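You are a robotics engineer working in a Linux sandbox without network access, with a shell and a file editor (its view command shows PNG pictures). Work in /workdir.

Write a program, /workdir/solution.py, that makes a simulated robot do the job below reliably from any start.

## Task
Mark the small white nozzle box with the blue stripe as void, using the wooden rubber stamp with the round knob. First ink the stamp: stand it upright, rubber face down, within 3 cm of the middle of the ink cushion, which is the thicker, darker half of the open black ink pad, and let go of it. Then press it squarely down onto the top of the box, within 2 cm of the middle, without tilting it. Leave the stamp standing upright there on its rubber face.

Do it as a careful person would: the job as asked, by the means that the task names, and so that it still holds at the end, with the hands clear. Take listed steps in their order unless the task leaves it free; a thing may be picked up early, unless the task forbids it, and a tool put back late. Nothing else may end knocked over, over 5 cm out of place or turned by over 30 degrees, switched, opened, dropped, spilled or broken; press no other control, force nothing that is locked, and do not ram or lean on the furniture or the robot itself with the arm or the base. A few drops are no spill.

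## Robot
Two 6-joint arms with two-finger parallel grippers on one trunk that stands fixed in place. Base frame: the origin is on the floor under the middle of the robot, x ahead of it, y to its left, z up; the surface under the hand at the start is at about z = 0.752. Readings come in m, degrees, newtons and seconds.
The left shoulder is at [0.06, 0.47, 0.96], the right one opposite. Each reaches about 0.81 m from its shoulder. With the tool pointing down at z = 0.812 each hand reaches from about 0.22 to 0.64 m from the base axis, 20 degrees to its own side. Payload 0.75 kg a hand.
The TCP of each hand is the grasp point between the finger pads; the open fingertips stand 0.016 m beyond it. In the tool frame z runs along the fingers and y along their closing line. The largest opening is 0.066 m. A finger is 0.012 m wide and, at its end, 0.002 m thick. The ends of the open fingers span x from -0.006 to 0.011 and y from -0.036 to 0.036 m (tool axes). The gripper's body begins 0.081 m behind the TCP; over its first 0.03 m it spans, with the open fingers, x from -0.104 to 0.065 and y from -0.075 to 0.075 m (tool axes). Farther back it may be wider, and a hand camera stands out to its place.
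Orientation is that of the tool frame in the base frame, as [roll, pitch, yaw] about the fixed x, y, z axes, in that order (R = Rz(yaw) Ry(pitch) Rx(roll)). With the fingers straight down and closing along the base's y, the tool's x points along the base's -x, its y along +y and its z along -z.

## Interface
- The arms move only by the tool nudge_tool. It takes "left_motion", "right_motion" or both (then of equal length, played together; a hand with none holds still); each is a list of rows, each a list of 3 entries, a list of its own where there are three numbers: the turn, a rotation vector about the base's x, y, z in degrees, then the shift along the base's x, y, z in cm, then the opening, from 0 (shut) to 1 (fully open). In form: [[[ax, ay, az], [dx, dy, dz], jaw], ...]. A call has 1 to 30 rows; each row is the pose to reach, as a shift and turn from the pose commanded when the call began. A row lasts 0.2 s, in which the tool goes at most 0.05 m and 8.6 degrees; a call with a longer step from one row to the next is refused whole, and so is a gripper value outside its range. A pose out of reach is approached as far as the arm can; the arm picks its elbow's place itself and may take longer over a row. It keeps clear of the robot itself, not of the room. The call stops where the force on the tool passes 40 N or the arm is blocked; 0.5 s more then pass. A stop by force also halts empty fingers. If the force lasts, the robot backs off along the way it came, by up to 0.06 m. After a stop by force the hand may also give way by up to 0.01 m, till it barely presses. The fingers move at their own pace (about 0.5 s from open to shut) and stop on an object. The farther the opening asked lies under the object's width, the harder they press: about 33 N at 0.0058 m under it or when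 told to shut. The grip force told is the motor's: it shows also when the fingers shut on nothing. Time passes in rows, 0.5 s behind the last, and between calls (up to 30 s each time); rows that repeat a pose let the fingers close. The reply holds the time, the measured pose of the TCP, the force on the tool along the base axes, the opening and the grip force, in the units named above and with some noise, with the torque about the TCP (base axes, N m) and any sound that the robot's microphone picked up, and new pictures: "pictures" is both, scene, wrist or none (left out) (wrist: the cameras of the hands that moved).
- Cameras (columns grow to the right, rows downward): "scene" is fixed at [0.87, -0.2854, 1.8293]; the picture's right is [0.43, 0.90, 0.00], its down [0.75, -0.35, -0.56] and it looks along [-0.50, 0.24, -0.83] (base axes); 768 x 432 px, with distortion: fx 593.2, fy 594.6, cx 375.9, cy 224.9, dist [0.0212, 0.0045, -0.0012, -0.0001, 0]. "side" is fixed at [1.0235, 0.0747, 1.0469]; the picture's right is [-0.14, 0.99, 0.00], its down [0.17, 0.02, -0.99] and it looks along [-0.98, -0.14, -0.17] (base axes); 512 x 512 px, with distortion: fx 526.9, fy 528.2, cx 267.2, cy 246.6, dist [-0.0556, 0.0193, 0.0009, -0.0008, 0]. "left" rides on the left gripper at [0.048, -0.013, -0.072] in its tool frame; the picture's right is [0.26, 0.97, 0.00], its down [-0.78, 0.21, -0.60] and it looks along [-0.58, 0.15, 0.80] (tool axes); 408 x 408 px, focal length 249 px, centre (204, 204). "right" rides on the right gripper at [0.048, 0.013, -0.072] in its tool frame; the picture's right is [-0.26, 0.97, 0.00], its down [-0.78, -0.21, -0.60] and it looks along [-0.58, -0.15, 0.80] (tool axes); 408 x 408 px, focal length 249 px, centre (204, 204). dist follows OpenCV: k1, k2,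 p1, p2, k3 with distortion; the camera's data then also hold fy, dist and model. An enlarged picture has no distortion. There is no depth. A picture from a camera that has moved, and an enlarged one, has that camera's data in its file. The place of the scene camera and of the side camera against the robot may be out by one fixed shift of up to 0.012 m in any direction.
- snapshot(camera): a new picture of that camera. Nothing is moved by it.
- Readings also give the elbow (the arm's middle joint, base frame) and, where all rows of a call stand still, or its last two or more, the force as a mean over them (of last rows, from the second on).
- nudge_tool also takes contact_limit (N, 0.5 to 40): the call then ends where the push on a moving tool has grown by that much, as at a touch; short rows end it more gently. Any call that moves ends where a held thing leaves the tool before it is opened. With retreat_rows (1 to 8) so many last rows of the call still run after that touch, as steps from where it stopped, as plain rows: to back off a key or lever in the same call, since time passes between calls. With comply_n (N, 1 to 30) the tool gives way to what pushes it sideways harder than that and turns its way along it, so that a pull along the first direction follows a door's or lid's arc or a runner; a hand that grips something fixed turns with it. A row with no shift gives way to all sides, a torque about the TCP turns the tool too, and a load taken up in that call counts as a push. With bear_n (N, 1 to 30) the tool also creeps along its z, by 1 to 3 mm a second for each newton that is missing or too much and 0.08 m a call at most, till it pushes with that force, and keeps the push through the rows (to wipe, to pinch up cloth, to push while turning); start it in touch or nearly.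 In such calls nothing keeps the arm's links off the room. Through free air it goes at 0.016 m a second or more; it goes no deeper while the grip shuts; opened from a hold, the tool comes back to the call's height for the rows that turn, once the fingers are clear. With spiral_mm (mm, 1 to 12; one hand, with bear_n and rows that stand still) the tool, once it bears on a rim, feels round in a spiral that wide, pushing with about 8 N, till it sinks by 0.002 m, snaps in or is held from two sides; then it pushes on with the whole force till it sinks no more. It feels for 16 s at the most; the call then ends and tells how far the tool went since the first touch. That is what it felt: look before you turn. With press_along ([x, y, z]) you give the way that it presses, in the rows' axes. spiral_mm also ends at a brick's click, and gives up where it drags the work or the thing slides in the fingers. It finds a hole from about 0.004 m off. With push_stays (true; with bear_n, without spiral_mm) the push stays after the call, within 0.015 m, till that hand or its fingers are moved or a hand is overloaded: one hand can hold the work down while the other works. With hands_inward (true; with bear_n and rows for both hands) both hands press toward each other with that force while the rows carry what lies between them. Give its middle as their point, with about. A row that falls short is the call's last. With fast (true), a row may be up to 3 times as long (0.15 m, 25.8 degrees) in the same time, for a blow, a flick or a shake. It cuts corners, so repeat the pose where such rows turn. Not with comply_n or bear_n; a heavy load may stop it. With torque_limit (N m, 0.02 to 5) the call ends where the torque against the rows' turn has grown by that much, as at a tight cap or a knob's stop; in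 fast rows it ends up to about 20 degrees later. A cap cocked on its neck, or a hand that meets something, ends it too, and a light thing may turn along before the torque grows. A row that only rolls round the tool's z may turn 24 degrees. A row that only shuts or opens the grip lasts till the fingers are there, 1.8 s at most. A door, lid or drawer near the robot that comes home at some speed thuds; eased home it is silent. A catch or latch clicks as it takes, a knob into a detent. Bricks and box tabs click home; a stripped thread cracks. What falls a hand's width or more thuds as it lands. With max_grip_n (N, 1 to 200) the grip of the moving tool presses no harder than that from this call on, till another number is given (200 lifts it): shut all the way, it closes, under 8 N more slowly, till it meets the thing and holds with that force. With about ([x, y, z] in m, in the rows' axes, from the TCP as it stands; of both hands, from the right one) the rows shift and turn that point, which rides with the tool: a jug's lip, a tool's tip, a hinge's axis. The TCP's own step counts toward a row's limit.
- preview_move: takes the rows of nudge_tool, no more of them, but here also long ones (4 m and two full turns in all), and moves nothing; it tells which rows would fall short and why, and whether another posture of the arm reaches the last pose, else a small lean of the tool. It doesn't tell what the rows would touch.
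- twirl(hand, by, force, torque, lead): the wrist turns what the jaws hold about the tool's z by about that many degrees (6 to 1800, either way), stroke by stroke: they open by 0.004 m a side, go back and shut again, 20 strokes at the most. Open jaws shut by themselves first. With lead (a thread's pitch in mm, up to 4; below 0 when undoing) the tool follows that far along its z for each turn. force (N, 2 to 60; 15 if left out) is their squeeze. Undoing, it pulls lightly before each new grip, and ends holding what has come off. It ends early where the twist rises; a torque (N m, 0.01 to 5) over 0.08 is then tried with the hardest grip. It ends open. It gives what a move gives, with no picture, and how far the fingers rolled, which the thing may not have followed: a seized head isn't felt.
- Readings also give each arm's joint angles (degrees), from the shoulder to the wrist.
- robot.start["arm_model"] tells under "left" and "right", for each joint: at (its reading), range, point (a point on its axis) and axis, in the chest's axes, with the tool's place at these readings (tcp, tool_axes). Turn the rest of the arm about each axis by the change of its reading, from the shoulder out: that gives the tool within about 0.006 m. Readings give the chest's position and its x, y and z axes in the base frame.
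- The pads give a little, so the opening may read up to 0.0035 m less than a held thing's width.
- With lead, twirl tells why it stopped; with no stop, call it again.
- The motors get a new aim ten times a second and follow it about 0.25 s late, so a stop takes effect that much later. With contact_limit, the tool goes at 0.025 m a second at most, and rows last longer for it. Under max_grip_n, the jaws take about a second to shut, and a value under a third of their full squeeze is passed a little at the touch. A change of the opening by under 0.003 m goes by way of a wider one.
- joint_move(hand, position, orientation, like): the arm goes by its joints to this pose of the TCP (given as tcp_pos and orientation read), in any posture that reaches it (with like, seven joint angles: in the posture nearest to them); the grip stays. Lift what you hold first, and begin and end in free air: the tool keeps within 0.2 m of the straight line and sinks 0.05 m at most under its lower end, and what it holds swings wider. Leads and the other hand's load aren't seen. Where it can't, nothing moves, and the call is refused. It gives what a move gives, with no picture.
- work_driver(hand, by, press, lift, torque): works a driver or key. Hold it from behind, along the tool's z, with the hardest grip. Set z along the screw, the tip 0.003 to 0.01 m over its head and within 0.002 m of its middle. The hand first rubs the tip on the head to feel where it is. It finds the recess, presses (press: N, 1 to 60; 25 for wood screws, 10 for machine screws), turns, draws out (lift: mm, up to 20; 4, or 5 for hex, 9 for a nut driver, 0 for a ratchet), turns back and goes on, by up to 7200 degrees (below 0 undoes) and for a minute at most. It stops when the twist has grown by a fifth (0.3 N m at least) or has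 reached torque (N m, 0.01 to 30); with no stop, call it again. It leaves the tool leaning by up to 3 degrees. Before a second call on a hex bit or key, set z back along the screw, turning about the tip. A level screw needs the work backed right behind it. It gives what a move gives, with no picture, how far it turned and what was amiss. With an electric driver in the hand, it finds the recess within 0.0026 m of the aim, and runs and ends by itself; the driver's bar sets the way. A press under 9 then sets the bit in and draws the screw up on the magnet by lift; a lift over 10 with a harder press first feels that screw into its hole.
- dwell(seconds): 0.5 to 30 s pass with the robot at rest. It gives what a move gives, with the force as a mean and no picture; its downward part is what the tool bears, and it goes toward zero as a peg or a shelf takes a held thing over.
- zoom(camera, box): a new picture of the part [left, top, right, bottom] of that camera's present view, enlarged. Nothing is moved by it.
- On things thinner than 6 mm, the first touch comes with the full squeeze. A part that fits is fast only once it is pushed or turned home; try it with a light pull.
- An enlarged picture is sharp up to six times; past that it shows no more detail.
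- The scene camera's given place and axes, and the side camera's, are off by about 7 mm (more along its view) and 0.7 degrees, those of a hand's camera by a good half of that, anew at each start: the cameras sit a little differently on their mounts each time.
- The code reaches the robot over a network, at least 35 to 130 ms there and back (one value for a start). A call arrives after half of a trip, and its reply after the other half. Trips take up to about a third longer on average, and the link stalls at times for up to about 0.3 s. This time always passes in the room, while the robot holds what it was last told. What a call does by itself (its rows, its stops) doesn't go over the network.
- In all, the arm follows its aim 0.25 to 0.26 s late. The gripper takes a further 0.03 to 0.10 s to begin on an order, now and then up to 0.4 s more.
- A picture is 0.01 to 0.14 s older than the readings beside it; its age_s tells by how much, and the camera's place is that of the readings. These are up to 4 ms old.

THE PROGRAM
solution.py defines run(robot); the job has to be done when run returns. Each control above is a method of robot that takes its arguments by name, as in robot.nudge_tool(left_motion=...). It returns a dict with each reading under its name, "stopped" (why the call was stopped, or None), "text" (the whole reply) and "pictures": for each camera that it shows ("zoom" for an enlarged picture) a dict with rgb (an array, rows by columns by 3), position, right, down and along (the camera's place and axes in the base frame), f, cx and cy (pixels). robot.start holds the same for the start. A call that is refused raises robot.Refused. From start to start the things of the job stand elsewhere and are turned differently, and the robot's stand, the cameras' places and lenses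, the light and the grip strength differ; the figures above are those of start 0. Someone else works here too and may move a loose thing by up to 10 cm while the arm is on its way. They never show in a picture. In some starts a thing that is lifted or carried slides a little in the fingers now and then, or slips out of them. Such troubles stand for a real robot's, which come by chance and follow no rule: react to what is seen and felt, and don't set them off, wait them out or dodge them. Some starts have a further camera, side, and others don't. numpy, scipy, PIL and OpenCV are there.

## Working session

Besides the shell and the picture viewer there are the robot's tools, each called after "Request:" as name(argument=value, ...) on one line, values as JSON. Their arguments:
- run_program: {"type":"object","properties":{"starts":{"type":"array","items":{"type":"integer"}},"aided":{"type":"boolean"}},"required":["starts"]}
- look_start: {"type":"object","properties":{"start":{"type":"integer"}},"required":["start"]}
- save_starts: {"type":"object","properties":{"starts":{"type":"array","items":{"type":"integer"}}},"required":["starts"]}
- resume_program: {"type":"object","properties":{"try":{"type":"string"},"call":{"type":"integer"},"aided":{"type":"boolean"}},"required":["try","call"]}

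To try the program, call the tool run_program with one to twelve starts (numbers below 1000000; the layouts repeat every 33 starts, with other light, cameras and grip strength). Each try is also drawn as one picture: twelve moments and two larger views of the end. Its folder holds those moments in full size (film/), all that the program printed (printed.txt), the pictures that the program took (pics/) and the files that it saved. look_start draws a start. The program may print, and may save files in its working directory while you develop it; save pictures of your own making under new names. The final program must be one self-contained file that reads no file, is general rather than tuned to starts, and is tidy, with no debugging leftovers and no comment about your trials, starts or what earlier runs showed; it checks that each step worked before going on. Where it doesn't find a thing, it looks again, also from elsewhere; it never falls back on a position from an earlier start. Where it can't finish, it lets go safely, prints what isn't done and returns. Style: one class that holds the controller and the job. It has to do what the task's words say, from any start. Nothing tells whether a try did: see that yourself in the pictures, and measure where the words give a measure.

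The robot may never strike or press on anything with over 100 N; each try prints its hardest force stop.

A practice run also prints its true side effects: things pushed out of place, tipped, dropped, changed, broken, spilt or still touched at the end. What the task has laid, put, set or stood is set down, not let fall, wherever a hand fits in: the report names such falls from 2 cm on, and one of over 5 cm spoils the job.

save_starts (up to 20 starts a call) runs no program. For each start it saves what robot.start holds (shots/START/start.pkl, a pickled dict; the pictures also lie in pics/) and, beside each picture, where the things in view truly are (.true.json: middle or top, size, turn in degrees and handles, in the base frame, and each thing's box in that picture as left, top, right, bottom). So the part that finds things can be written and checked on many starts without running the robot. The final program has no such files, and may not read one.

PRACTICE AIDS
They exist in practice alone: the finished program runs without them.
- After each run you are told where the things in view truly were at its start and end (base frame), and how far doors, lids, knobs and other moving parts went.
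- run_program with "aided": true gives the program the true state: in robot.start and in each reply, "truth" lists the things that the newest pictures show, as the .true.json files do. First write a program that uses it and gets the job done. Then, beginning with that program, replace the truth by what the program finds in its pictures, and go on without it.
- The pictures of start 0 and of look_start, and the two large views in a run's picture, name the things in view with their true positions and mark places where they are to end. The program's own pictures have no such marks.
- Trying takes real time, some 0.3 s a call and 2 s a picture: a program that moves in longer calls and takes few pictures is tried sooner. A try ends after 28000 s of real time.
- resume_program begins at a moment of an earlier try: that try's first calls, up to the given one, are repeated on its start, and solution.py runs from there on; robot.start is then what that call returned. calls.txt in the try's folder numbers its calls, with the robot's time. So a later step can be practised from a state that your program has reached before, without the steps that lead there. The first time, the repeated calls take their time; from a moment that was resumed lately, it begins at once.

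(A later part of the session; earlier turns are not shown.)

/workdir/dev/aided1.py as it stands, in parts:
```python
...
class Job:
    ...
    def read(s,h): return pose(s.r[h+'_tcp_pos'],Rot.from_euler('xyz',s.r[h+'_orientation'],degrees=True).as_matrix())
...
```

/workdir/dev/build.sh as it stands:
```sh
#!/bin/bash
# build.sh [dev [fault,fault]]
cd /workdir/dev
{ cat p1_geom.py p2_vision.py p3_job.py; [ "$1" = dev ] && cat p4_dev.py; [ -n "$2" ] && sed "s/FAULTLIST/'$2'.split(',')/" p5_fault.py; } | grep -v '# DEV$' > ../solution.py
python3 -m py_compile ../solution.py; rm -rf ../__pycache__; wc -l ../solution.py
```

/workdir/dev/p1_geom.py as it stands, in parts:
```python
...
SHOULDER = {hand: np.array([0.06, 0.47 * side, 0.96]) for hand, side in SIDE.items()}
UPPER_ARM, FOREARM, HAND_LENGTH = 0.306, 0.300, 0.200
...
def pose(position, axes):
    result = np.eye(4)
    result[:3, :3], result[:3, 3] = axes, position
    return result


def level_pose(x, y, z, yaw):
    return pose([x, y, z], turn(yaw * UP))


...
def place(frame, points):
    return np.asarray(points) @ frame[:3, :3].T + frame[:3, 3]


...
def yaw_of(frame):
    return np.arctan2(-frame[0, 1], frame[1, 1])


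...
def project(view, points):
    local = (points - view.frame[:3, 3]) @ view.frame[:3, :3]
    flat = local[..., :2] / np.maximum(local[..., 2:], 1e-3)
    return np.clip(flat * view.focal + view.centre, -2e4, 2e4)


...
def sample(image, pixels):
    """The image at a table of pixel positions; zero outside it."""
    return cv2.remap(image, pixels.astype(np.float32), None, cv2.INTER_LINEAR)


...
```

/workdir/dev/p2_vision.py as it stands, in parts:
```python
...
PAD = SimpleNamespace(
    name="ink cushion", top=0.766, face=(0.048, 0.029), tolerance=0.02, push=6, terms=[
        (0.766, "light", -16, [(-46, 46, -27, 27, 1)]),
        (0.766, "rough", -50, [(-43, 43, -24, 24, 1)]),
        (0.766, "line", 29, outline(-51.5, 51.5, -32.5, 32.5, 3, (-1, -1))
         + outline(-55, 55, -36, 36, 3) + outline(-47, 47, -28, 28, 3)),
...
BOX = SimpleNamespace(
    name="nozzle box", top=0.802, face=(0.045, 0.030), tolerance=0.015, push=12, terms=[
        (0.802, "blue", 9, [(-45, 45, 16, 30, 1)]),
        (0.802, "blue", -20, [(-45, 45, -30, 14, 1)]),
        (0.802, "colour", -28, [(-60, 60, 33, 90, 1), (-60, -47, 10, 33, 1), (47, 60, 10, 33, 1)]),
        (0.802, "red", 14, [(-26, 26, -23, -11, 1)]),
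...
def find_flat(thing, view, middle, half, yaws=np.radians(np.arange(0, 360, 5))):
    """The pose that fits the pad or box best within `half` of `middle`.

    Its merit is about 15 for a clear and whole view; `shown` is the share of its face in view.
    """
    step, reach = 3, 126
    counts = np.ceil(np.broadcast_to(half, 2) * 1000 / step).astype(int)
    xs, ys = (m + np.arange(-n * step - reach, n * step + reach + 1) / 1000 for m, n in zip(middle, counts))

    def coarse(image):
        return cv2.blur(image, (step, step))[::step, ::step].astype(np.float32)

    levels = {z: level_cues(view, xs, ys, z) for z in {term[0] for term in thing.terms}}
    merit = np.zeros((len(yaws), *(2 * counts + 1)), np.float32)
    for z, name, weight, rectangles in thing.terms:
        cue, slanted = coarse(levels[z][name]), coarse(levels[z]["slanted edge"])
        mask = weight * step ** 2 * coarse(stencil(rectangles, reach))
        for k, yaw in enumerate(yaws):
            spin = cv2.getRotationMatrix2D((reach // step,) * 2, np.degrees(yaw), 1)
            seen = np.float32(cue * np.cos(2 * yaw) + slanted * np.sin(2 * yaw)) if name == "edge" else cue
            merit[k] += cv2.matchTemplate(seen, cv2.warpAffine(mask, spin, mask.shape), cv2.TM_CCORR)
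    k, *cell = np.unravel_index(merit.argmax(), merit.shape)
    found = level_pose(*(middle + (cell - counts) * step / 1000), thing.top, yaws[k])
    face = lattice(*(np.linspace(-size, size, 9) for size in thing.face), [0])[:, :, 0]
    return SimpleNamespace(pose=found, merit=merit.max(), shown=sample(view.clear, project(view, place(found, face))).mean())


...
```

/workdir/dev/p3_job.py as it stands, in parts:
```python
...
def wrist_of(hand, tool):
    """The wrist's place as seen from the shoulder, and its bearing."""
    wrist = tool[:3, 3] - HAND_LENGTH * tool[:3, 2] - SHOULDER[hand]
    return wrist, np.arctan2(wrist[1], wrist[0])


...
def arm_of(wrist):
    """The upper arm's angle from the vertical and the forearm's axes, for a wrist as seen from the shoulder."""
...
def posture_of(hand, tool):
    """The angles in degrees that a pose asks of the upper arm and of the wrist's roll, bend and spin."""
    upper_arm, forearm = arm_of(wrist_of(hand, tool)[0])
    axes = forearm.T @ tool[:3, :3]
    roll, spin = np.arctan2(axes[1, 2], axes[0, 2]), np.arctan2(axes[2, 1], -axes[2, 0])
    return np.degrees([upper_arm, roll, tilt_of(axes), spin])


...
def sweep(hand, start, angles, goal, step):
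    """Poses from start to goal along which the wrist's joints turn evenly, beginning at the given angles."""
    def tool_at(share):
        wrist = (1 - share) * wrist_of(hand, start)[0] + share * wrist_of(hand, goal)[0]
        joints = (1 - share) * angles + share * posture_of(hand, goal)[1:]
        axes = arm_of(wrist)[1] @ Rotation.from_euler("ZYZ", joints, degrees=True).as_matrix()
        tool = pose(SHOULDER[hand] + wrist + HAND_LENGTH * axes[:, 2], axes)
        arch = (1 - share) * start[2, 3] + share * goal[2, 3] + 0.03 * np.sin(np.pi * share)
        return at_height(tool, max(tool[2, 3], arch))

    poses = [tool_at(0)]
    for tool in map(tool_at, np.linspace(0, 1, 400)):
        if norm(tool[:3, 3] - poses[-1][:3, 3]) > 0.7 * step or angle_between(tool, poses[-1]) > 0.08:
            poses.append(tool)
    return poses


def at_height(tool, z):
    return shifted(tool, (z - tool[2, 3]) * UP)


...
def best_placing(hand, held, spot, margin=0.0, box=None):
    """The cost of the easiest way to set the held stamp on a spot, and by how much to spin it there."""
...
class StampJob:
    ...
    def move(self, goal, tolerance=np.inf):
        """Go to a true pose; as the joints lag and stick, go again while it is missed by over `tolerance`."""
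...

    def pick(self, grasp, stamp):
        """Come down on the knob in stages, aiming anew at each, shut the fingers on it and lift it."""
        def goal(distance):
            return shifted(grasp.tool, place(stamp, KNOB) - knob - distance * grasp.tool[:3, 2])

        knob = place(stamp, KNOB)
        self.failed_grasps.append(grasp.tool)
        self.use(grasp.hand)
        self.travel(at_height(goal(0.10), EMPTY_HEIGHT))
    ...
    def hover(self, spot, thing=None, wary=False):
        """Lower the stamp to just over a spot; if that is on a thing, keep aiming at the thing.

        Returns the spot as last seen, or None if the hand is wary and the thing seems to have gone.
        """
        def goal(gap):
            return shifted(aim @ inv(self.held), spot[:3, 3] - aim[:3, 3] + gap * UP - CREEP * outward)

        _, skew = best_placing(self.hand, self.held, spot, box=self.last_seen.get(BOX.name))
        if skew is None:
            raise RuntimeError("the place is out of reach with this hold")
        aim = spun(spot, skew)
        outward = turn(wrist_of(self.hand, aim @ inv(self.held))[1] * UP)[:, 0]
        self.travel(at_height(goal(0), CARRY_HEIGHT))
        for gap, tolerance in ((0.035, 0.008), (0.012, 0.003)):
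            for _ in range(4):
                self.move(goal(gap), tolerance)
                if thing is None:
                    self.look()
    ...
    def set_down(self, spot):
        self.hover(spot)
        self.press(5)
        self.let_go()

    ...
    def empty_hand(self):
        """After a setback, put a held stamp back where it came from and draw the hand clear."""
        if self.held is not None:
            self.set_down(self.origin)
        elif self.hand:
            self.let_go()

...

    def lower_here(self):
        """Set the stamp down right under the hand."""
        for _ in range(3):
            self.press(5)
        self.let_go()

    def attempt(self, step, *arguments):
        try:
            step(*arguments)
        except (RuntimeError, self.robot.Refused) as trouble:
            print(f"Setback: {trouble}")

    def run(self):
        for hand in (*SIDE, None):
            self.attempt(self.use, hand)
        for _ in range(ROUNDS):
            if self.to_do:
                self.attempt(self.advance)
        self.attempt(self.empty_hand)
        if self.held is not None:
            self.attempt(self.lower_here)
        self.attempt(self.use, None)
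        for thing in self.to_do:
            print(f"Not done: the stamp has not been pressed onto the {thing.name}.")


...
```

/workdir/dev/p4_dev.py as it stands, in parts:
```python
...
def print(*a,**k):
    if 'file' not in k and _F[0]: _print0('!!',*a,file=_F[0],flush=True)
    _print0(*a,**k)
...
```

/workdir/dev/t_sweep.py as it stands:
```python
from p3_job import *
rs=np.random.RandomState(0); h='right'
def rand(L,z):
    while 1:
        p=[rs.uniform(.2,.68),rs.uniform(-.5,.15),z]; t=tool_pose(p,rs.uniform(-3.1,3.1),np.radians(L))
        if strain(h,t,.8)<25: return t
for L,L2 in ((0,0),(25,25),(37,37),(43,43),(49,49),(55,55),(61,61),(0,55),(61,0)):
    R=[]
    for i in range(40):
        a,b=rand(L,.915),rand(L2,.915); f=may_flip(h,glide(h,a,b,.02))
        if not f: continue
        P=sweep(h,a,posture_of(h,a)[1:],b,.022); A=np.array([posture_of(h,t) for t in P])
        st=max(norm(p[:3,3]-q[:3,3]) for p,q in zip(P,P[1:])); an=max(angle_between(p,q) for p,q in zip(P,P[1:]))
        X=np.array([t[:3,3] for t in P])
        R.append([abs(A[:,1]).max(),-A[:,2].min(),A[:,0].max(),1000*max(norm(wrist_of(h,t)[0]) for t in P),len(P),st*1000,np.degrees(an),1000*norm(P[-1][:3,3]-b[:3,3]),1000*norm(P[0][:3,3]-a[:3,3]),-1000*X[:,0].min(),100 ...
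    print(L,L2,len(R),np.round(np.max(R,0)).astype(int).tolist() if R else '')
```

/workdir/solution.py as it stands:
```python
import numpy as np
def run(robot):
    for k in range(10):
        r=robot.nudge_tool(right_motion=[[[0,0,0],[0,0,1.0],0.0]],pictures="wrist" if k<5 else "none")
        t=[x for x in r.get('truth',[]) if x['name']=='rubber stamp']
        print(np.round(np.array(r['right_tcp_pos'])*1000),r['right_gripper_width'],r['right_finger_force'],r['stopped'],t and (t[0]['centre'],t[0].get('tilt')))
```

```bash
cd /workdir/dev; python3 - <<'E'
s=open('p3_job.py').read()
old=s[s.index("    def tool_at(share):"):s.index("    poses = [tool_at(0)]")]
new='''    def tool_at(share):
        arch = np.sin(np.pi * share)
        wrist = (1 - share) * wrist_of(hand, start)[0] + share * wrist_of(hand, goal)[0]
        roll, bend, spin = (1 - share) * angles + share * posture_of(hand, goal)[1:]
        joints = Rotation.from_euler("ZYZ", [roll, bend + arch * (25 - bend), spin], degrees=True)
        axes = arm_of(wrist)[1] @ joints.as_matrix()
        tool = pose(SHOULDER[hand] + wrist + HAND_LENGTH * axes[:, 2], axes)
        return at_height(tool, max(tool[2, 3], (1 - share) * start[2, 3] + share * goal[2, 3] + 0.02 * arch))

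'''
s=s.replace(old,new)
s=s.replace('''    """Poses from start to goal along which the wrist's joints turn evenly, beginning at the given angles."""''',
'''    """Poses from start to goal that turn the wrist's joints on from the given angles, always a little bent."""''')
s=s.replace('''        """After a setback, put a held stamp back where it came from and draw the hand clear."""
        if self.held is not None:
            self.set_down(self.origin)
''','''        """After a setback, put a held stamp back where it came from, or else on the pad, and draw the hand clear."""
        if self.held is not None:
            reachable = self.placing(self.origin) is not None
            self.set_down(self.origin if reachable else self.last_seen[PAD.name])
''')
s=s.replace('''        _, skew = best_placing(self.hand, self.held, spot, box=self.last_seen.get(BOX.name))
        if skew is None:
''','''        skew = self.placing(spot)
        if skew is None:
''')
s=s.replace('''    def pick(self, grasp, stamp):''','''    def placing(self, spot):
        """By how much to spin the held stamp on a spot; None if the hand cannot set it there."""
        return best_placing(self.hand, self.held, spot, box=self.last_seen.get(BOX.name))[1]

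    def pick(self, grasp, stamp):''')
s=s.replace('''    def lower_here(self):
        """Set the stamp down right under the hand."""
''','''    def straighten(self):
        """Turn the held stamp upright where it is."""
        stamp = self.tool(self.hand) @ self.held
        self.move(level_pose(*stamp[:3, 3], yaw_of(stamp)) @ inv(self.held), 0.01)

    def lower_here(self):
        """Set the stamp down right under the hand."""
''')
s=s.replace('''        self.attempt(self.empty_hand)
        if self.held is not None:
            self.attempt(self.lower_here)
''','''        self.attempt(self.empty_hand)
        for last_resort in (self.straighten, self.lower_here):
            if self.held is not None:
                self.attempt(last_resort)
''')
open('p3_job.py','w').write(s)
s=open('t_sweep.py').read()
s=s.replace("-1000*X[:,0].min(),","-1000*norm(X[:,:2]-SHOULDER[h][:2],axis=1).min(),-1000*X[:,0].min(),")
open('t_sweep.py','w').write(s)
E
OMP_NUM_THREADS=1 python3 t_sweep.py; ./build.sh dev
```

```text
0 0 0 
25 25 0 
37 37 0 
43 43 7 [65, -21, 51, 535, 40, 17, 5, 7, 0, -200, -232, 584, 515, -914]
49 49 9 [69, -18, 53, 536, 54, 17, 6, 6, 0, -198, -209, 622, 473, -904]
55 55 17 [76, -21, 63, 569, 53, 17, 5, 8, 0, -189, -184, 647, 453, -895]
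61 61 20 [70, -34, 63, 562, 61, 17, 5, 7, 0, -233, -195, 666, 491, -886]
0 55 0 
61 0 0 
1259 ../solution.py
```

Request:
run_program(starts=[310,298], aided=true)

```text
start 310: the program ran to its end; ended at 210 s after 73 calls; force stops 0; side effects: none; picture: runs/027_start310/film.png
truly, at the start (base frame, m): rubber stamp middle [0.27, 0.142, 0.791], turned -90.0 degrees; ink pad top [0.378, -0.079, 0.766], turned 110.0 degrees; nozzle box middle [0.21, -0.271, 0.777], turned -88.0 degrees; ink pad middle [0.344, -0.091, 0.76], turned 110.0 degrees; clear spatter guard middle [0.667, -0.4, 0.787], turned -90.0 degrees; laser height probe middle [0.3, 0.22, 0.767], turned 0.0 degrees; probe switch middle [0.244, 0.22, 0.789], turned to -0.0 degrees (shut 0.0, open 60.0); monitor power button middle [0.845, -0.366, 0.81], slid to -0.0 (shut 0.0, open 0.002); pendant stop button middle [0.56, 0.371, 0.836], slid to 0.0 (shut 0.0, open 0.006)
truly, at the end (base frame, m): rubber stamp middle [0.208, -0.273, 0.841], turned -90.0 degrees; ink pad top [0.378, -0.079, 0.766], turned 110.0 degrees; nozzle box middle [0.21, -0.271, 0.777], turned -88.0 degrees; probe switch middle [0.244, 0.22, 0.789], turned to -0.0 degrees (shut 0.0, open 60.0); pendant stop button middle [0.56, 0.371, 0.836], slid to 0.0 (shut 0.0, open 0.006); laser height probe middle [0.3, 0.22, 0.767], turned 0.0 degrees; clear spatter guard middle [0.667, -0.4, 0.787], turned -90.0 degrees
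truly, parts that move: probe switch turns from 0 (shut) to 60 (open) degrees: -0 at the start, -0 to -0 on the way, -0 at the end; monitor power button slides from 0 (shut) to 2 (open) mm: -0 at the start, -0 to -0 on the way, -0 at the end; pendant stop button slides from 0 (shut) to 6 (open) mm: 0 at the start, 0 to 0 on the way, 0 at the end; pendant mode switch turns from 0 (shut) to 60 (open) degrees: 0 at the start, 0 to 0 on the way, 0 at the end; pendant enabling button slides from 0 (shut) to 3 (open) mm: -0 at the start, -0 to -0 on the way, -0 at the end; RESET key slides from 0 (shut) to 2 (open) mm: -0 at the start, -0 to -0 on the way, -0 at the end; X minus key slides from 0 (shut) to 2 (open) mm: -0 at the start, -0 to -0 on the way, -0 at the end; MOTOR key slides from 0 (shut) to 2 (open) mm: -0 at the start, -0 to -0 on the way, -0 at the end
calls 73 views 29 cpu 76

start 298: the program ran to its end; ended at 207 s after 70 calls; force stops 0; side effects: none; picture: runs/027_start298/film.png
truly, at the start (base frame, m): rubber stamp middle [0.214, -0.033, 0.791], turned -90.0 degrees; ink pad top [0.425, -0.206, 0.766], turned -3.0 degrees; nozzle box middle [0.417, -0.338, 0.777], turned -162.0 degrees; probe switch middle [0.363, 0.17, 0.789], turned to -0.0 degrees (shut 0.0, open 60.0); ink pad middle [0.427, -0.17, 0.76], turned -3.0 degrees; laser height probe middle [0.419, 0.17, 0.767], turned 0.0 degrees; clear spatter guard middle [0.667, -0.45, 0.787], turned -90.0 degrees
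truly, at the end (base frame, m): rubber stamp middle [0.414, -0.337, 0.841], turned 20.0 degrees; ink pad top [0.425, -0.206, 0.766], turned -3.0 degrees; nozzle box middle [0.417, -0.338, 0.777], turned -162.0 degrees; pendant stop button middle [0.561, 0.321, 0.836], slid to 0.0 (shut 0.0, open 0.006); teach pendant middle [0.506, 0.488, 0.785], turned -142.0 degrees; probe switch middle [0.363, 0.17, 0.789], turned to -0.0 degrees (shut 0.0, open 60.0); ink pad middle [0.427, -0.17, 0.76], turned -3.0 degrees; laser height probe middle [0.419, 0.17, 0.767], turned 0.0 degrees; clear spatter guard middle [0.667, -0.45, 0.787], turned -90.0 degrees
truly, parts that move: probe switch turns from 0 (shut) to 60 (open) degrees: -0 at the start, -0 to -0 on the way, -0 at the end; pendant stop button slides from 0 (shut) to 6 (open) mm: 0 at the start, 0 to 0 on the way, 0 at the end; vise screw turns from 0 (shut) to 360 (open) degrees: 0 at the start, 0 to 0 on the way, 0 at the end; vise jaw slides from -70 (shut) to 36 (open) mm: 0 at the start, 0 to 0 on the way, 0 at the end; CLEAR key slides from 0 (shut) to 2 (open) mm: -0 at the start, -0 to -0 on the way, -0 at the end; GAS key slides from 0 (shut) to 2 (open) mm: -0 at the start, -0 to -0 on the way, -0 at the end; HOLD key slides from 0 (shut) to 2 (open) mm: -0 at the start, -0 to -0 on the way, -0 at the end; HOME key slides from 0 (shut) to 2 (open) mm: -0 at the start, -0 to -0 on the way, -0 at the end
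calls 70 views 28 cpu 82
```

```bash
cd /workdir; for r in 310 298; do echo == $r; awk '/^  #/{ if (match($0,/w[0-9.]+ g[0-9]+/)) {s=substr($0,RSTART,RLENGTH); split(s,a," "); w=substr(a[1],2)+0; if (w<40) {printf "%s %s %s %s| ", $1,$2,s,$5; held=1} else held=0} } /fit_stamp/{ if(held) {print ""; print $0} }' runs/027_start$r/trace.txt | cut -c1-200; done; echo; echo "grip dips in all traces:"; grep -HE " w(2[0-9]|3[0-5])\.[0-9] g([0-9]|1[0-2]) " runs/0*/trace.txt | grep -v "max_grip_n': [12]0\?}" | cut -c1-140 | head -20
```

```text
== 310
#18 t63.8 w27.9 g25 d[0,0,0]| #19 t64.7 w27.9 g24 d[0,0,0]| 
    fit_stamp [270,144,752] y90 t0.4 ov0.92 sh0.90 TRUE [272,142,791] y-90.0 t1 (0.6s)
#20 t67.8 w28.2 g24 d[0,0,101]| #21 t69.3 w28.2 g23 d[2,-2,16]| #22 t72.1 w28.2 g24 d[107,-76,-1]| #23 t73.0 w28.2 g24 d[0,0,0]| 
    fit_stamp [387,62,859] y130 t7.4 ov0.92 sh0.90 TRUE [383,62,900] y-50.0 t8 (0.5s)
#24 t78.2 w28.2 g24 d[-4,-141,-9]| #25 t80.0 w28.2 g24 d[-3,0,-47]| #26 t80.9 w28.2 g24 d[0,0,0]| 
    fit_stamp [377,-77,806] y111 t1.3 ov0.93 sh0.90 TRUE [378,-78,847] y-70.0 t2 (0.4s)
#27 t84.4 w28.2 g24 d[0,2,-28]| #28 t85.2 w28.2 g24 d[0,0,0]| 
    fit_stamp [375,-75,777] y110 t1.2 ov0.93 sh0.90 TRUE [376,-76,818] y-71.0 t1 (0.8s)
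#29 t91.3 w28.1 g24 d[0,0,0]| #30 t92.1 w28.1 g24 d[0,0,0]| 
    fit_stamp [376,-76,765] y109 t1.0 ov0.92 sh0.90 TRUE [377,-78,805] y-71.0 t1 (0.5s)
#54 t161.3 w27.9 g24 d[0,0,0]| #55 t162.2 w27.9 g24 d[0,0,0]| 
    fit_stamp [374,-76,767] y109 t0.3 ov0.91 sh0.80 TRUE [376,-77,805] y-71.0 t0 (0.5s)
#56 t165.4 w27.9 g24 d[0,0,91]| #57 t166.8 w27.9 g24 d[3,3,26]| #58 t172.7 w27.9 g25 d[-168,-295,0]| #59 t174.2 w27.9 g23 d[-4,-5,-26]| #60 t175.0 w27.9 g24 d[0,0,0]| 
    fit_stamp [209,-372,862] y92 t2.1 ov0.90 sh0.80 TRUE [209,-374,902] y-87.0 t2 (0.6s)
#61 t179.6 w27.7 g24 d[-2,99,-5]| #62 t181.1 w27.7 g24 d[3,3,-18]| #63 t181.9 w27.7 g24 d[0,0,0]| 
    fit_stamp [207,-264,840] y90 t0.7 ov0.90 sh0.80 TRUE [208,-268,879] y-90.0 t2 (0.5s)
#64 t185.4 w27.7 g24 d[-1,-6,-27]| #65 t186.3 w27.7 g24 d[0,0,0]| 
    fit_stamp [206,-271,812] y90 t0.7 ov0.90 sh0.80 TRUE [207,-274,852] y-90.0 t1 (0.5s)
#66 t191.9 w27.6 g24 d[0,0,0]| #67 t192.8 w27.6 g24 d[0,0,0]| 
    fit_stamp [209,-271,801] y90 t2.7 ov0.89 sh0.79 TRUE [208,-273,840] y-90.0 t0 (0.6s)
== 298
#18 t68.2 w27.3 g33 d[0,0,0]| #19 t69.0 w27.3 g33 d[0,0,0]| 
    fit_stamp [210,-39,752] y89 t1.3 ov0.91 sh0.71 TRUE [214,-35,791] y-90.0 t0 (0.4s)
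#20 t72.4 w27.3 g33 d[0,0,103]| #21 t73.9 w27.3 g32 d[1,4,23]| #22 t80.2 w27.3 g33 d[308,-214,0]| #23 t81.0 w27.3 g33 d[0,0,0]| 
    fit_stamp [514,-246,874] y154 t4.3 ov0.90 sh0.81 TRUE [520,-244,914] y-25.0 t5 (0.6s)
#24 t86.2 w27.3 g33 d[-99,37,-18]| #25 t87.8 w27.3 g33 d[-1,3,-43]| #26 t89.3 w27.3 g33 d[-2,-1,-18]| #27 t90.1 w27.3 g33 d[0,0,0]| 
    fit_stamp [422,-211,801] y-178 t1.7 ov0.91 sh0.81 TRUE [425,-208,840] y2.0 t1 (0.6s)
#28 t93.9 w27.3 g32 d[0,1,-23]| #29 t94.7 w27.3 g33 d[0,0,0]| 
    fit_stamp [419,-211,778] y-180 t0.7 ov0.91 sh0.81 TRUE [423,-208,817] y1.0 t1 (0.5s)
#30 t100.6 w27.3 g33 d[0,0,0]| #31 t101.5 w27.2 g33 d[0,0,0]| 
    fit_stamp [421,-209,766] y-180 t1.0 ov0.90 sh0.81 TRUE [425,-206,805] y1.0 t0 (0.5s)
#51 t162.0 w26.7 g32 d[0,0,0]| #52 t162.9 w26.7 g33 d[0,0,0]| 
    fit_stamp [421,-210,767] y0 t0.7 ov0.91 sh0.83 TRUE [425,-206,805] y1.0 t1 (0.4s)
#53 t166.2 w26.7 g33 d[0,0,92]| #54 t167.6 w26.7 g33 d[5,3,20]| #55 t169.9 w26.7 g33 d[-53,-54,0]| #56 t170.8 w26.7 g33 d[0,0,0]| 
    fit_stamp [372,-260,868] y20 t1.4 ov0.89 sh0.83 TRUE [376,-258,907] y20.0 t2 (0.6s)
#57 t175.5 w26.7 g33 d[37,-80,-10]| #58 t176.9 w26.7 g33 d[0,-1,-25]| #59 t178.2 w26.7 g33 d[-2,0,-8]| #60 t179.1 w26.7 g33 d[0,0,0]| 
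    fit_stamp [408,-342,837] y20 t0.6 ov0.89 sh0.83 TRUE [412,-339,876] y20.0 t1 (0.4s)
#61 t182.5 w26.6 g33 d[0,1,-22]| #62 t183.4 w26.6 g33 d[0,0,0]| 
    fit_stamp [408,-341,816] y20 t1.0 ov0.90 sh0.83 TRUE [412,-338,855] y20.0 t1 (0.5s)
#63 t189.1 w26.6 g34 d[0,0,0]| #64 t190.0 w26.6 g33 d[0,0,0]| 
    fit_stamp [411,-340,803] y20 t0.7 ov0.89 sh0.83 TRUE [414,-337,840] y20.0 t0 (0.4s)

grip dips in all traces:
runs/017_start141/trace.txt:  #79 t191.1 r n3 d[0,0,0] -> [307,-220,767] F[-2,-2,-1] w33.4 g0 stopped in row 1 (right hand): the force on th
runs/017_start141/trace.txt:  #96 t232.4 r n15 d[0,0,0] -> [305,-222,859] F[0,0,-9] w28.0 g2   
runs/017_start143/trace.txt:  #74 t196.8 l n15 d[0,0,0] -> [480,22,852] F[-2,2,-8] w29.8 g4   
runs/017_start145/trace.txt:  #60 t141.8 r n15 d[0,0,0] -> [214,64,850] F[0,1,-8] w28.6 g1   
runs/020_start231/trace.txt:  #76 t202.9 l n15 d[0,0,0] -> [355,155,863] F[1,-2,-7] w30.7 g4   
runs/020_start245/trace.txt:  #60 t159.8 r n15 d[0,0,0] -> [233,-75,860] F[-1,1,-8] w30.9 g2   
runs/025_start309/trace.txt:  #41 t136.6 l n15 d[0,0,0] -> [299,134,866] F[4,-5,-8] w31.2 g2 J[3,62,-77]   
```

```bash
cd /workdir/dev; ./build.sh dev far
```

```text
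1298 ../solution.py
```

Request:
run_program(starts=[298,278,311], aided=true)

```text
start 298: the program ran to its end; ended at 411 s after 117 calls; force stops 0; side effects: none; picture: runs/028_start298/film.png
truly, at the start (base frame, m): rubber stamp middle [0.214, -0.033, 0.791], turned -90.0 degrees; ink pad top [0.425, -0.206, 0.766], turned -3.0 degrees; nozzle box middle [0.417, -0.338, 0.777], turned -162.0 degrees; probe switch middle [0.363, 0.17, 0.789], turned to -0.0 degrees (shut 0.0, open 60.0); ink pad middle [0.427, -0.17, 0.76], turned -3.0 degrees; laser height probe middle [0.419, 0.17, 0.767], turned 0.0 degrees; clear spatter guard middle [0.667, -0.45, 0.787], turned -90.0 degrees
truly, at the end (base frame, m): rubber stamp middle [0.417, -0.337, 0.841], turned -164.0 degrees; ink pad top [0.426, -0.206, 0.766], turned -3.0 degrees; nozzle box middle [0.417, -0.338, 0.777], turned -162.0 degrees; probe switch middle [0.363, 0.17, 0.789], turned to -0.0 degrees (shut 0.0, open 60.0); ink pad middle [0.427, -0.17, 0.76], turned -3.0 degrees; laser height probe middle [0.419, 0.17, 0.767], turned 0.0 degrees; clear spatter guard middle [0.667, -0.45, 0.787], turned -90.0 degrees
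truly, parts that move: probe switch turns from 0 (shut) to 60 (open) degrees: -0 at the start, -0 to -0 on the way, -0 at the end; pendant stop button slides from 0 (shut) to 6 (open) mm: 0 at the start, 0 to 0 on the way, 0 at the end; CLEAR key slides from 0 (shut) to 2 (open) mm: -0 at the start, -0 to -0 on the way, -0 at the end; GAS key slides from 0 (shut) to 2 (open) mm: -0 at the start, -0 to -0 on the way, -0 at the end; HOLD key slides from 0 (shut) to 2 (open) mm: -0 at the start, -0 to -0 on the way, -0 at the end; HOME key slides from 0 (shut) to 2 (open) mm: -0 at the start, -0 to -0 on the way, -0 at the end; RUN key slides from 0 (shut) to 2 (open) mm: -0 at the start, -0 to -0 on the way, -0 at the end; DEL key slides from 0 (shut) to 2 (open) mm: -0 at the start, -0 to -0 on the way, -0 at the end
FAULT far 1
relocated right 0.9599310885968806
calls 117 views 41 cpu 179

start 278: the program ran to its end; ended at 311 s after 113 calls; force stops 2, the hardest at 40 N; side effects: none; picture: runs/028_start278/film.png
truly, at the start (base frame, m): rubber stamp middle [0.392, -0.02, 0.791], turned -90.0 degrees; ink pad top [0.283, -0.201, 0.766], turned -117.0 degrees; nozzle box middle [0.475, -0.378, 0.777], turned -112.0 degrees; probe switch middle [0.44, 0.082, 0.789], turned to -0.0 degrees (shut 0.0, open 60.0); ink pad middle [0.315, -0.218, 0.76], turned -117.0 degrees; laser height probe middle [0.495, 0.082, 0.767], turned 0.0 degrees; clear spatter guard middle [0.667, -0.45, 0.787], turned -90.0 degrees
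truly, at the end (base frame, m): rubber stamp middle [0.476, -0.378, 0.841], turned 70.0 degrees; ink pad top [0.283, -0.201, 0.766], turned -118.0 degrees; nozzle box middle [0.475, -0.378, 0.777], turned -112.0 degrees; CLEAR key middle [0.436, 0.501, 0.812], slid to -0.0 (shut 0.0, open 0.002); GAS key middle [0.453, 0.479, 0.812], slid to -0.0 (shut 0.0, open 0.002); HOLD key middle [0.471, 0.456, 0.812], slid to -0.0 (shut 0.0, open 0.002); RUN key middle [0.488, 0.434, 0.812], slid to -0.0 (shut 0.0, open 0.002); HOME key middle [0.459, 0.519, 0.812], slid to -0.0 (shut 0.0, open 0.002); DEL key middle [0.476, 0.497, 0.812], slid to -0.0 (shut 0.0, open 0.002); REC key middle [0.494, 0.474, 0.812], slid to -0.0 (shut 0.0, open 0.002); SPEED key middle [0.511, 0.452, 0.812], slid to -0.0 (shut 0.0, open 0.002); Y plus key middle [0.499, 0.515, 0.812], slid to -0.0 (shut 0.0, open 0.002); X plus key middle [0.517, 0.492, 0.812], slid to -0.0 (shut 0.0, open 0.002); RESET key middle [0.534, 0.47, 0.812], slid to -0.0 (shut 0.0, open 0.002); Y minus key middle [0.522, 0.532, 0.812], slid to -0.0 (shut 0.0, open 0.002); pendant stop button middle [0.56, 0.321, 0.836], slid to 0.0 (shut 0.0, open 0.006)
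truly, parts that move: probe switch turns from 0 (shut) to 60 (open) degrees: -0 at the start, -0 to -0 on the way, -0 at the end; CLEAR key slides from 0 (shut) to 2 (open) mm: -0 at the start, -0 to -0 on the way, -0 at the end; GAS key slides from 0 (shut) to 2 (open) mm: -0 at the start, -0 to -0 on the way, -0 at the end; HOLD key slides from 0 (shut) to 2 (open) mm: -0 at the start, -0 to -0 on the way, -0 at the end; HOME key slides from 0 (shut) to 2 (open) mm: -0 at the start, -0 to -0 on the way, -0 at the end; RUN key slides from 0 (shut) to 2 (open) mm: -0 at the start, -0 to -0 on the way, -0 at the end; DEL key slides from 0 (shut) to 2 (open) mm: -0 at the start, -0 to -0 on the way, -0 at the end; REC key slides from 0 (shut) to 2 (open) mm: -0 at the start, -0 to -0 on the way, -0 at the end
FAULT far 1
relocated right 0.959931088596881
calls 113 views 39 cpu 92

start 311: the program ran to its end; ended at 301 s after 106 calls; force stops 0; side effects: none; picture: runs/028_start311/film.png
truly, at the start (base frame, m): rubber stamp middle [0.392, -0.02, 0.791], turned -90.0 degrees; ink pad top [0.283, -0.201, 0.766], turned -117.0 degrees; nozzle box middle [0.475, -0.378, 0.777], turned -112.0 degrees; probe switch middle [0.44, 0.082, 0.789], turned to -0.0 degrees (shut 0.0, open 60.0); ink pad middle [0.315, -0.218, 0.76], turned -117.0 degrees; laser height probe middle [0.495, 0.082, 0.767], turned 0.0 degrees
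truly, at the end (base frame, m): rubber stamp middle [0.475, -0.384, 0.841], turned 70.0 degrees; ink pad top [0.283, -0.201, 0.766], turned -118.0 degrees; nozzle box middle [0.475, -0.378, 0.777], turned -112.0 degrees; teach pendant middle [0.506, 0.489, 0.785], turned -142.0 degrees; ink pad middle [0.315, -0.218, 0.76], turned -118.0 degrees; probe switch middle [0.44, 0.082, 0.789], turned to -0.0 degrees (shut 0.0, open 60.0)
truly, parts that move: probe switch turns from 0 (shut) to 60 (open) degrees: -0 at the start, -0 to -0 on the way, -0 at the end; pendant stop button slides from 0 (shut) to 6 (open) mm: 0 at the start, 0 to 0 on the way, 0 at the end; RUN key slides from 0 (shut) to 2 (open) mm: -0 at the start, -0 to -0 on the way, -0 at the end; REC key slides from 0 (shut) to 2 (open) mm: -0 at the start, -0 to -0 on the way, -0 at the end; SPEED key slides from 0 (shut) to 2 (open) mm: -0 at the start, -0 to -0 on the way, -0 at the end; Y plus key slides from 0 (shut) to 2 (open) mm: -0 at the start, -0 to -0 on the way, -0 at the end; X plus key slides from 0 (shut) to 2 (open) mm: -0 at the start, -0 to -0 on the way, -0 at the end; pendant enabling button slides from 0 (shut) to 3 (open) mm: -0 at the start, -0 to -0 on the way, -0 at the end
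FAULT far 0
relocated right 0.959931088596881
calls 106 views 38 cpu 95
```

```bash
cd /workdir; grep -h "stopped" runs/028_*/trace.txt | cut -c1-110; grep -A3 "sweep" runs/028_start298/trace.txt | cut -c1-110; cd dev; ./build.sh; cd ..; awk 'length>120{print FILENAME": "FNR": "length}' solution.py; python3 -m pyflakes solution.py 2>&1 | head; python3 - <<'E'
import re,ast
s=open('/workdir/solution.py').read(); t=ast.parse(s)
names=set()
for n in ast.walk(t):
    if isinstance(n,ast.FunctionDef): names.add(n.name)
for n in t.body:
    if isinstance(n,ast.Assign):
        for x in ast.walk(n):
            if isinstance(x,ast.Name) and isinstance(x.ctx,ast.Store) and x.id.isupper(): names.add(x.id)
print([n for n in names if len(re.findall(r'\b'+n+r'\b',s))<2])
E
```

```text
  #57 t160.3 r n30 d[-134,-388,-1] -> [646,7,933] F[-30,-23,-2] w26.6 g29 J[4,31,0] stopped in row 3 (right ha
  #58 t161.5 r n30 d[-137,-398,-14] -> [640,-2,907] F[-27,-22,-1] w26.6 g29 J[10,28,-9] stopped in row 4 (righ
    sweep 36 poses from [65,69,-134] zmin 0.915 (0.3s)
  #65 t224.8 r n30 d[-140,53,-4] -> [191,-245,921] F[0,-12,-1] w25.7 g33 J[-30,71,100]   
  #66 t227.2 r n9 d[21,12,-9] -> [212,-233,913] F[1,-10,2] w25.7 g33 J[-48,81,141]   
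  #67 t228.7 r n4 d[11,0,6] -> [222,-234,915] F[-1,-4,-6] w25.7 g33 J[-47,81,142]   
--
    sweep 34 poses from [-47,81,142] zmin 0.915 (0.4s)
  #69 t246.3 r n30 d[156,13,7] -> [375,-217,924] F[-12,-3,1] w25.2 g33 J[50,59,-72]   
  #70 t248.4 r n7 d[37,11,-6] -> [412,-206,917] F[-14,-2,2] w25.2 g33 J[66,64,-107]   
  #71 t249.9 r n4 d[14,-10,-12] -> [430,-215,908] F[1,2,4] w25.2 g33 J[73,65,-117]   
1200 ../solution.py
solution.py: 383: 125
python3.13: No module named pyflakes
['__init__']
```

```bash
cd /workdir; sed -n '/^  #56 /,/^  #80 /p' runs/028_start298/trace.txt | awk '/^  #/{print substr($0,1,90)} /fit_stamp/{ if(!p) print; p=1; next} {p=0}' | cut -c1-100; cd dev; python3 - <<'E'
s=open('p2_vision.py').read()
s=s.replace('''    return SimpleNamespace(pose=found, merit=merit.max(), shown=sample(view.clear, project(view, place(found, face))).mean())
''','''    shown = sample(view.clear, project(view, place(found, face))).mean()
    return SimpleNamespace(pose=found, merit=merit.max(), shown=shown)
''')
open('p2_vision.py','w').write(s)
E
./build.sh dev
```

```text
  #56 t187.4 r n1 d[0,0,0] -> [648,-5,818] F[-23,-15,6] w66.1 g0 J[7,16,-5]   
    fit_stamp [637,-3,750] y140 t0.8 ov0.85 sh0.94 TRUE [636,0,791] y141.0 t0 (1.0s)
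  #57 t190.0 r n3 d[0,0,0] -> [649,-5,818] F[-25,-18,5] w26.2 g33 J[7,16,-4]   {'max_grip_
  #58 t190.8 r n1 d[0,0,0] -> [649,-5,818] F[-24,-17,5] w26.2 g33 J[7,16,-4]   
    fit_stamp [639,-6,750] y138 t2.7 ov0.88 sh0.86 TRUE [639,-3,791] y140.0 t0 (0.7s)
  #59 t194.1 r n9 d[0,0,101] -> [648,-7,879] F[0,-1,-9] w26.2 g33 J[4,28,-1]   
  #60 t195.7 r n5 d[1,2,41] -> [652,-4,921] F[1,-1,-9] w26.2 g33 J[4,29,-1]   
  #61 t202.4 r n30 d[-307,-275,-1] -> [347,-276,962] F[13,2,-6] w26.2 g33 J[68,72,-125]   
  #62 t203.8 r n4 d[-13,-14,0] -> [333,-289,962] F[14,2,-6] w26.2 g33 J[66,75,-127]   
  #63 t205.5 r n5 d[-1,-3,-42] -> [331,-295,929] F[2,-1,6] w26.2 g33 J[65,70,-134]   
  #64 t206.3 r n1 d[0,0,0] -> [331,-295,928] F[1,-1,5] w26.2 g33 J[65,69,-134]   
    fit_stamp [322,-294,860] y-163 t0.5 ov0.83 sh0.84 TRUE [324,-299,900] y-162.0 t2 (0.6s)
  #65 t224.8 r n30 d[-140,53,-4] -> [191,-245,921] F[0,-12,-1] w25.7 g33 J[-30,71,100]   
  #66 t227.2 r n9 d[21,12,-9] -> [212,-233,913] F[1,-10,2] w25.7 g33 J[-48,81,141]   
  #67 t228.7 r n4 d[11,0,6] -> [222,-234,915] F[-1,-4,-6] w25.7 g33 J[-47,81,142]   
  #68 t229.5 r n1 d[0,0,0] -> [222,-233,915] F[-1,-3,-5] w25.7 g33 J[-47,81,142]   
    fit_stamp [206,-229,864] y71 t7.7 ov0.78 sh0.86 TRUE [219,-224,897] y68.0 t7 (0.7s)
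  #69 t246.3 r n30 d[156,13,7] -> [375,-217,924] F[-12,-3,1] w25.2 g33 J[50,59,-72]   
  #70 t248.4 r n7 d[37,11,-6] -> [412,-206,917] F[-14,-2,2] w25.2 g33 J[66,64,-107]   
  #71 t249.9 r n4 d[14,-10,-12] -> [430,-215,908] F[1,2,4] w25.2 g33 J[73,65,-117]   
  #72 t251.7 r n6 d[-4,-1,-55] -> [425,-216,854] F[3,0,5] w25.2 g32 J[77,63,-125]   
  #73 t252.6 r n1 d[0,0,0] -> [424,-216,854] F[3,0,4] w25.2 g33 J[77,63,-125]   
    fit_stamp [413,-219,786] y-171 t0.8 ov0.74 sh0.86 TRUE [415,-219,827] y-174.0 t4 (0.8s)
  #74 t264.5 r n4 d[7,6,15] -> [430,-213,862] F[-9,-2,0] w25.2 g33 J[75,64,-122]   
  #75 t265.3 r n1 d[0,0,0] -> [430,-212,862] F[-10,-2,1] w25.2 g33 J[75,64,-122]   
    fit_stamp [417,-216,793] y-172 t1.6 ov0.75 sh0.87 TRUE [421,-216,835] y-173.0 t4 (0.7s)
  #76 t276.9 r n4 d[2,3,-16] -> [432,-210,850] F[-12,-4,5] w25.1 g33 J[76,65,-125]   
  #77 t278.1 r n3 d[1,1,-4] -> [432,-208,846] F[-10,-4,5] w25.1 g33 J[77,64,-126]   
  #78 t279.0 r n1 d[0,0,0] -> [432,-208,846] F[-9,-3,6] w25.1 g33 J[77,64,-126]   
    fit_stamp [421,-212,778] y-171 t1.4 ov0.75 sh0.87 TRUE [424,-212,819] y-172.0 t4 (0.7s)
  #79 t293.9 r n15 d[0,0,0] -> [434,-206,832] F[-11,-3,12] w25.1 g34 J[79,64,-128]   {'bea
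  #80 t294.7 r n1 d[0,0,0] -> [434,-206,832] F[-10,-2,12] w25.1 g33 J[79,64,-128]   
1260 ../solution.py
```

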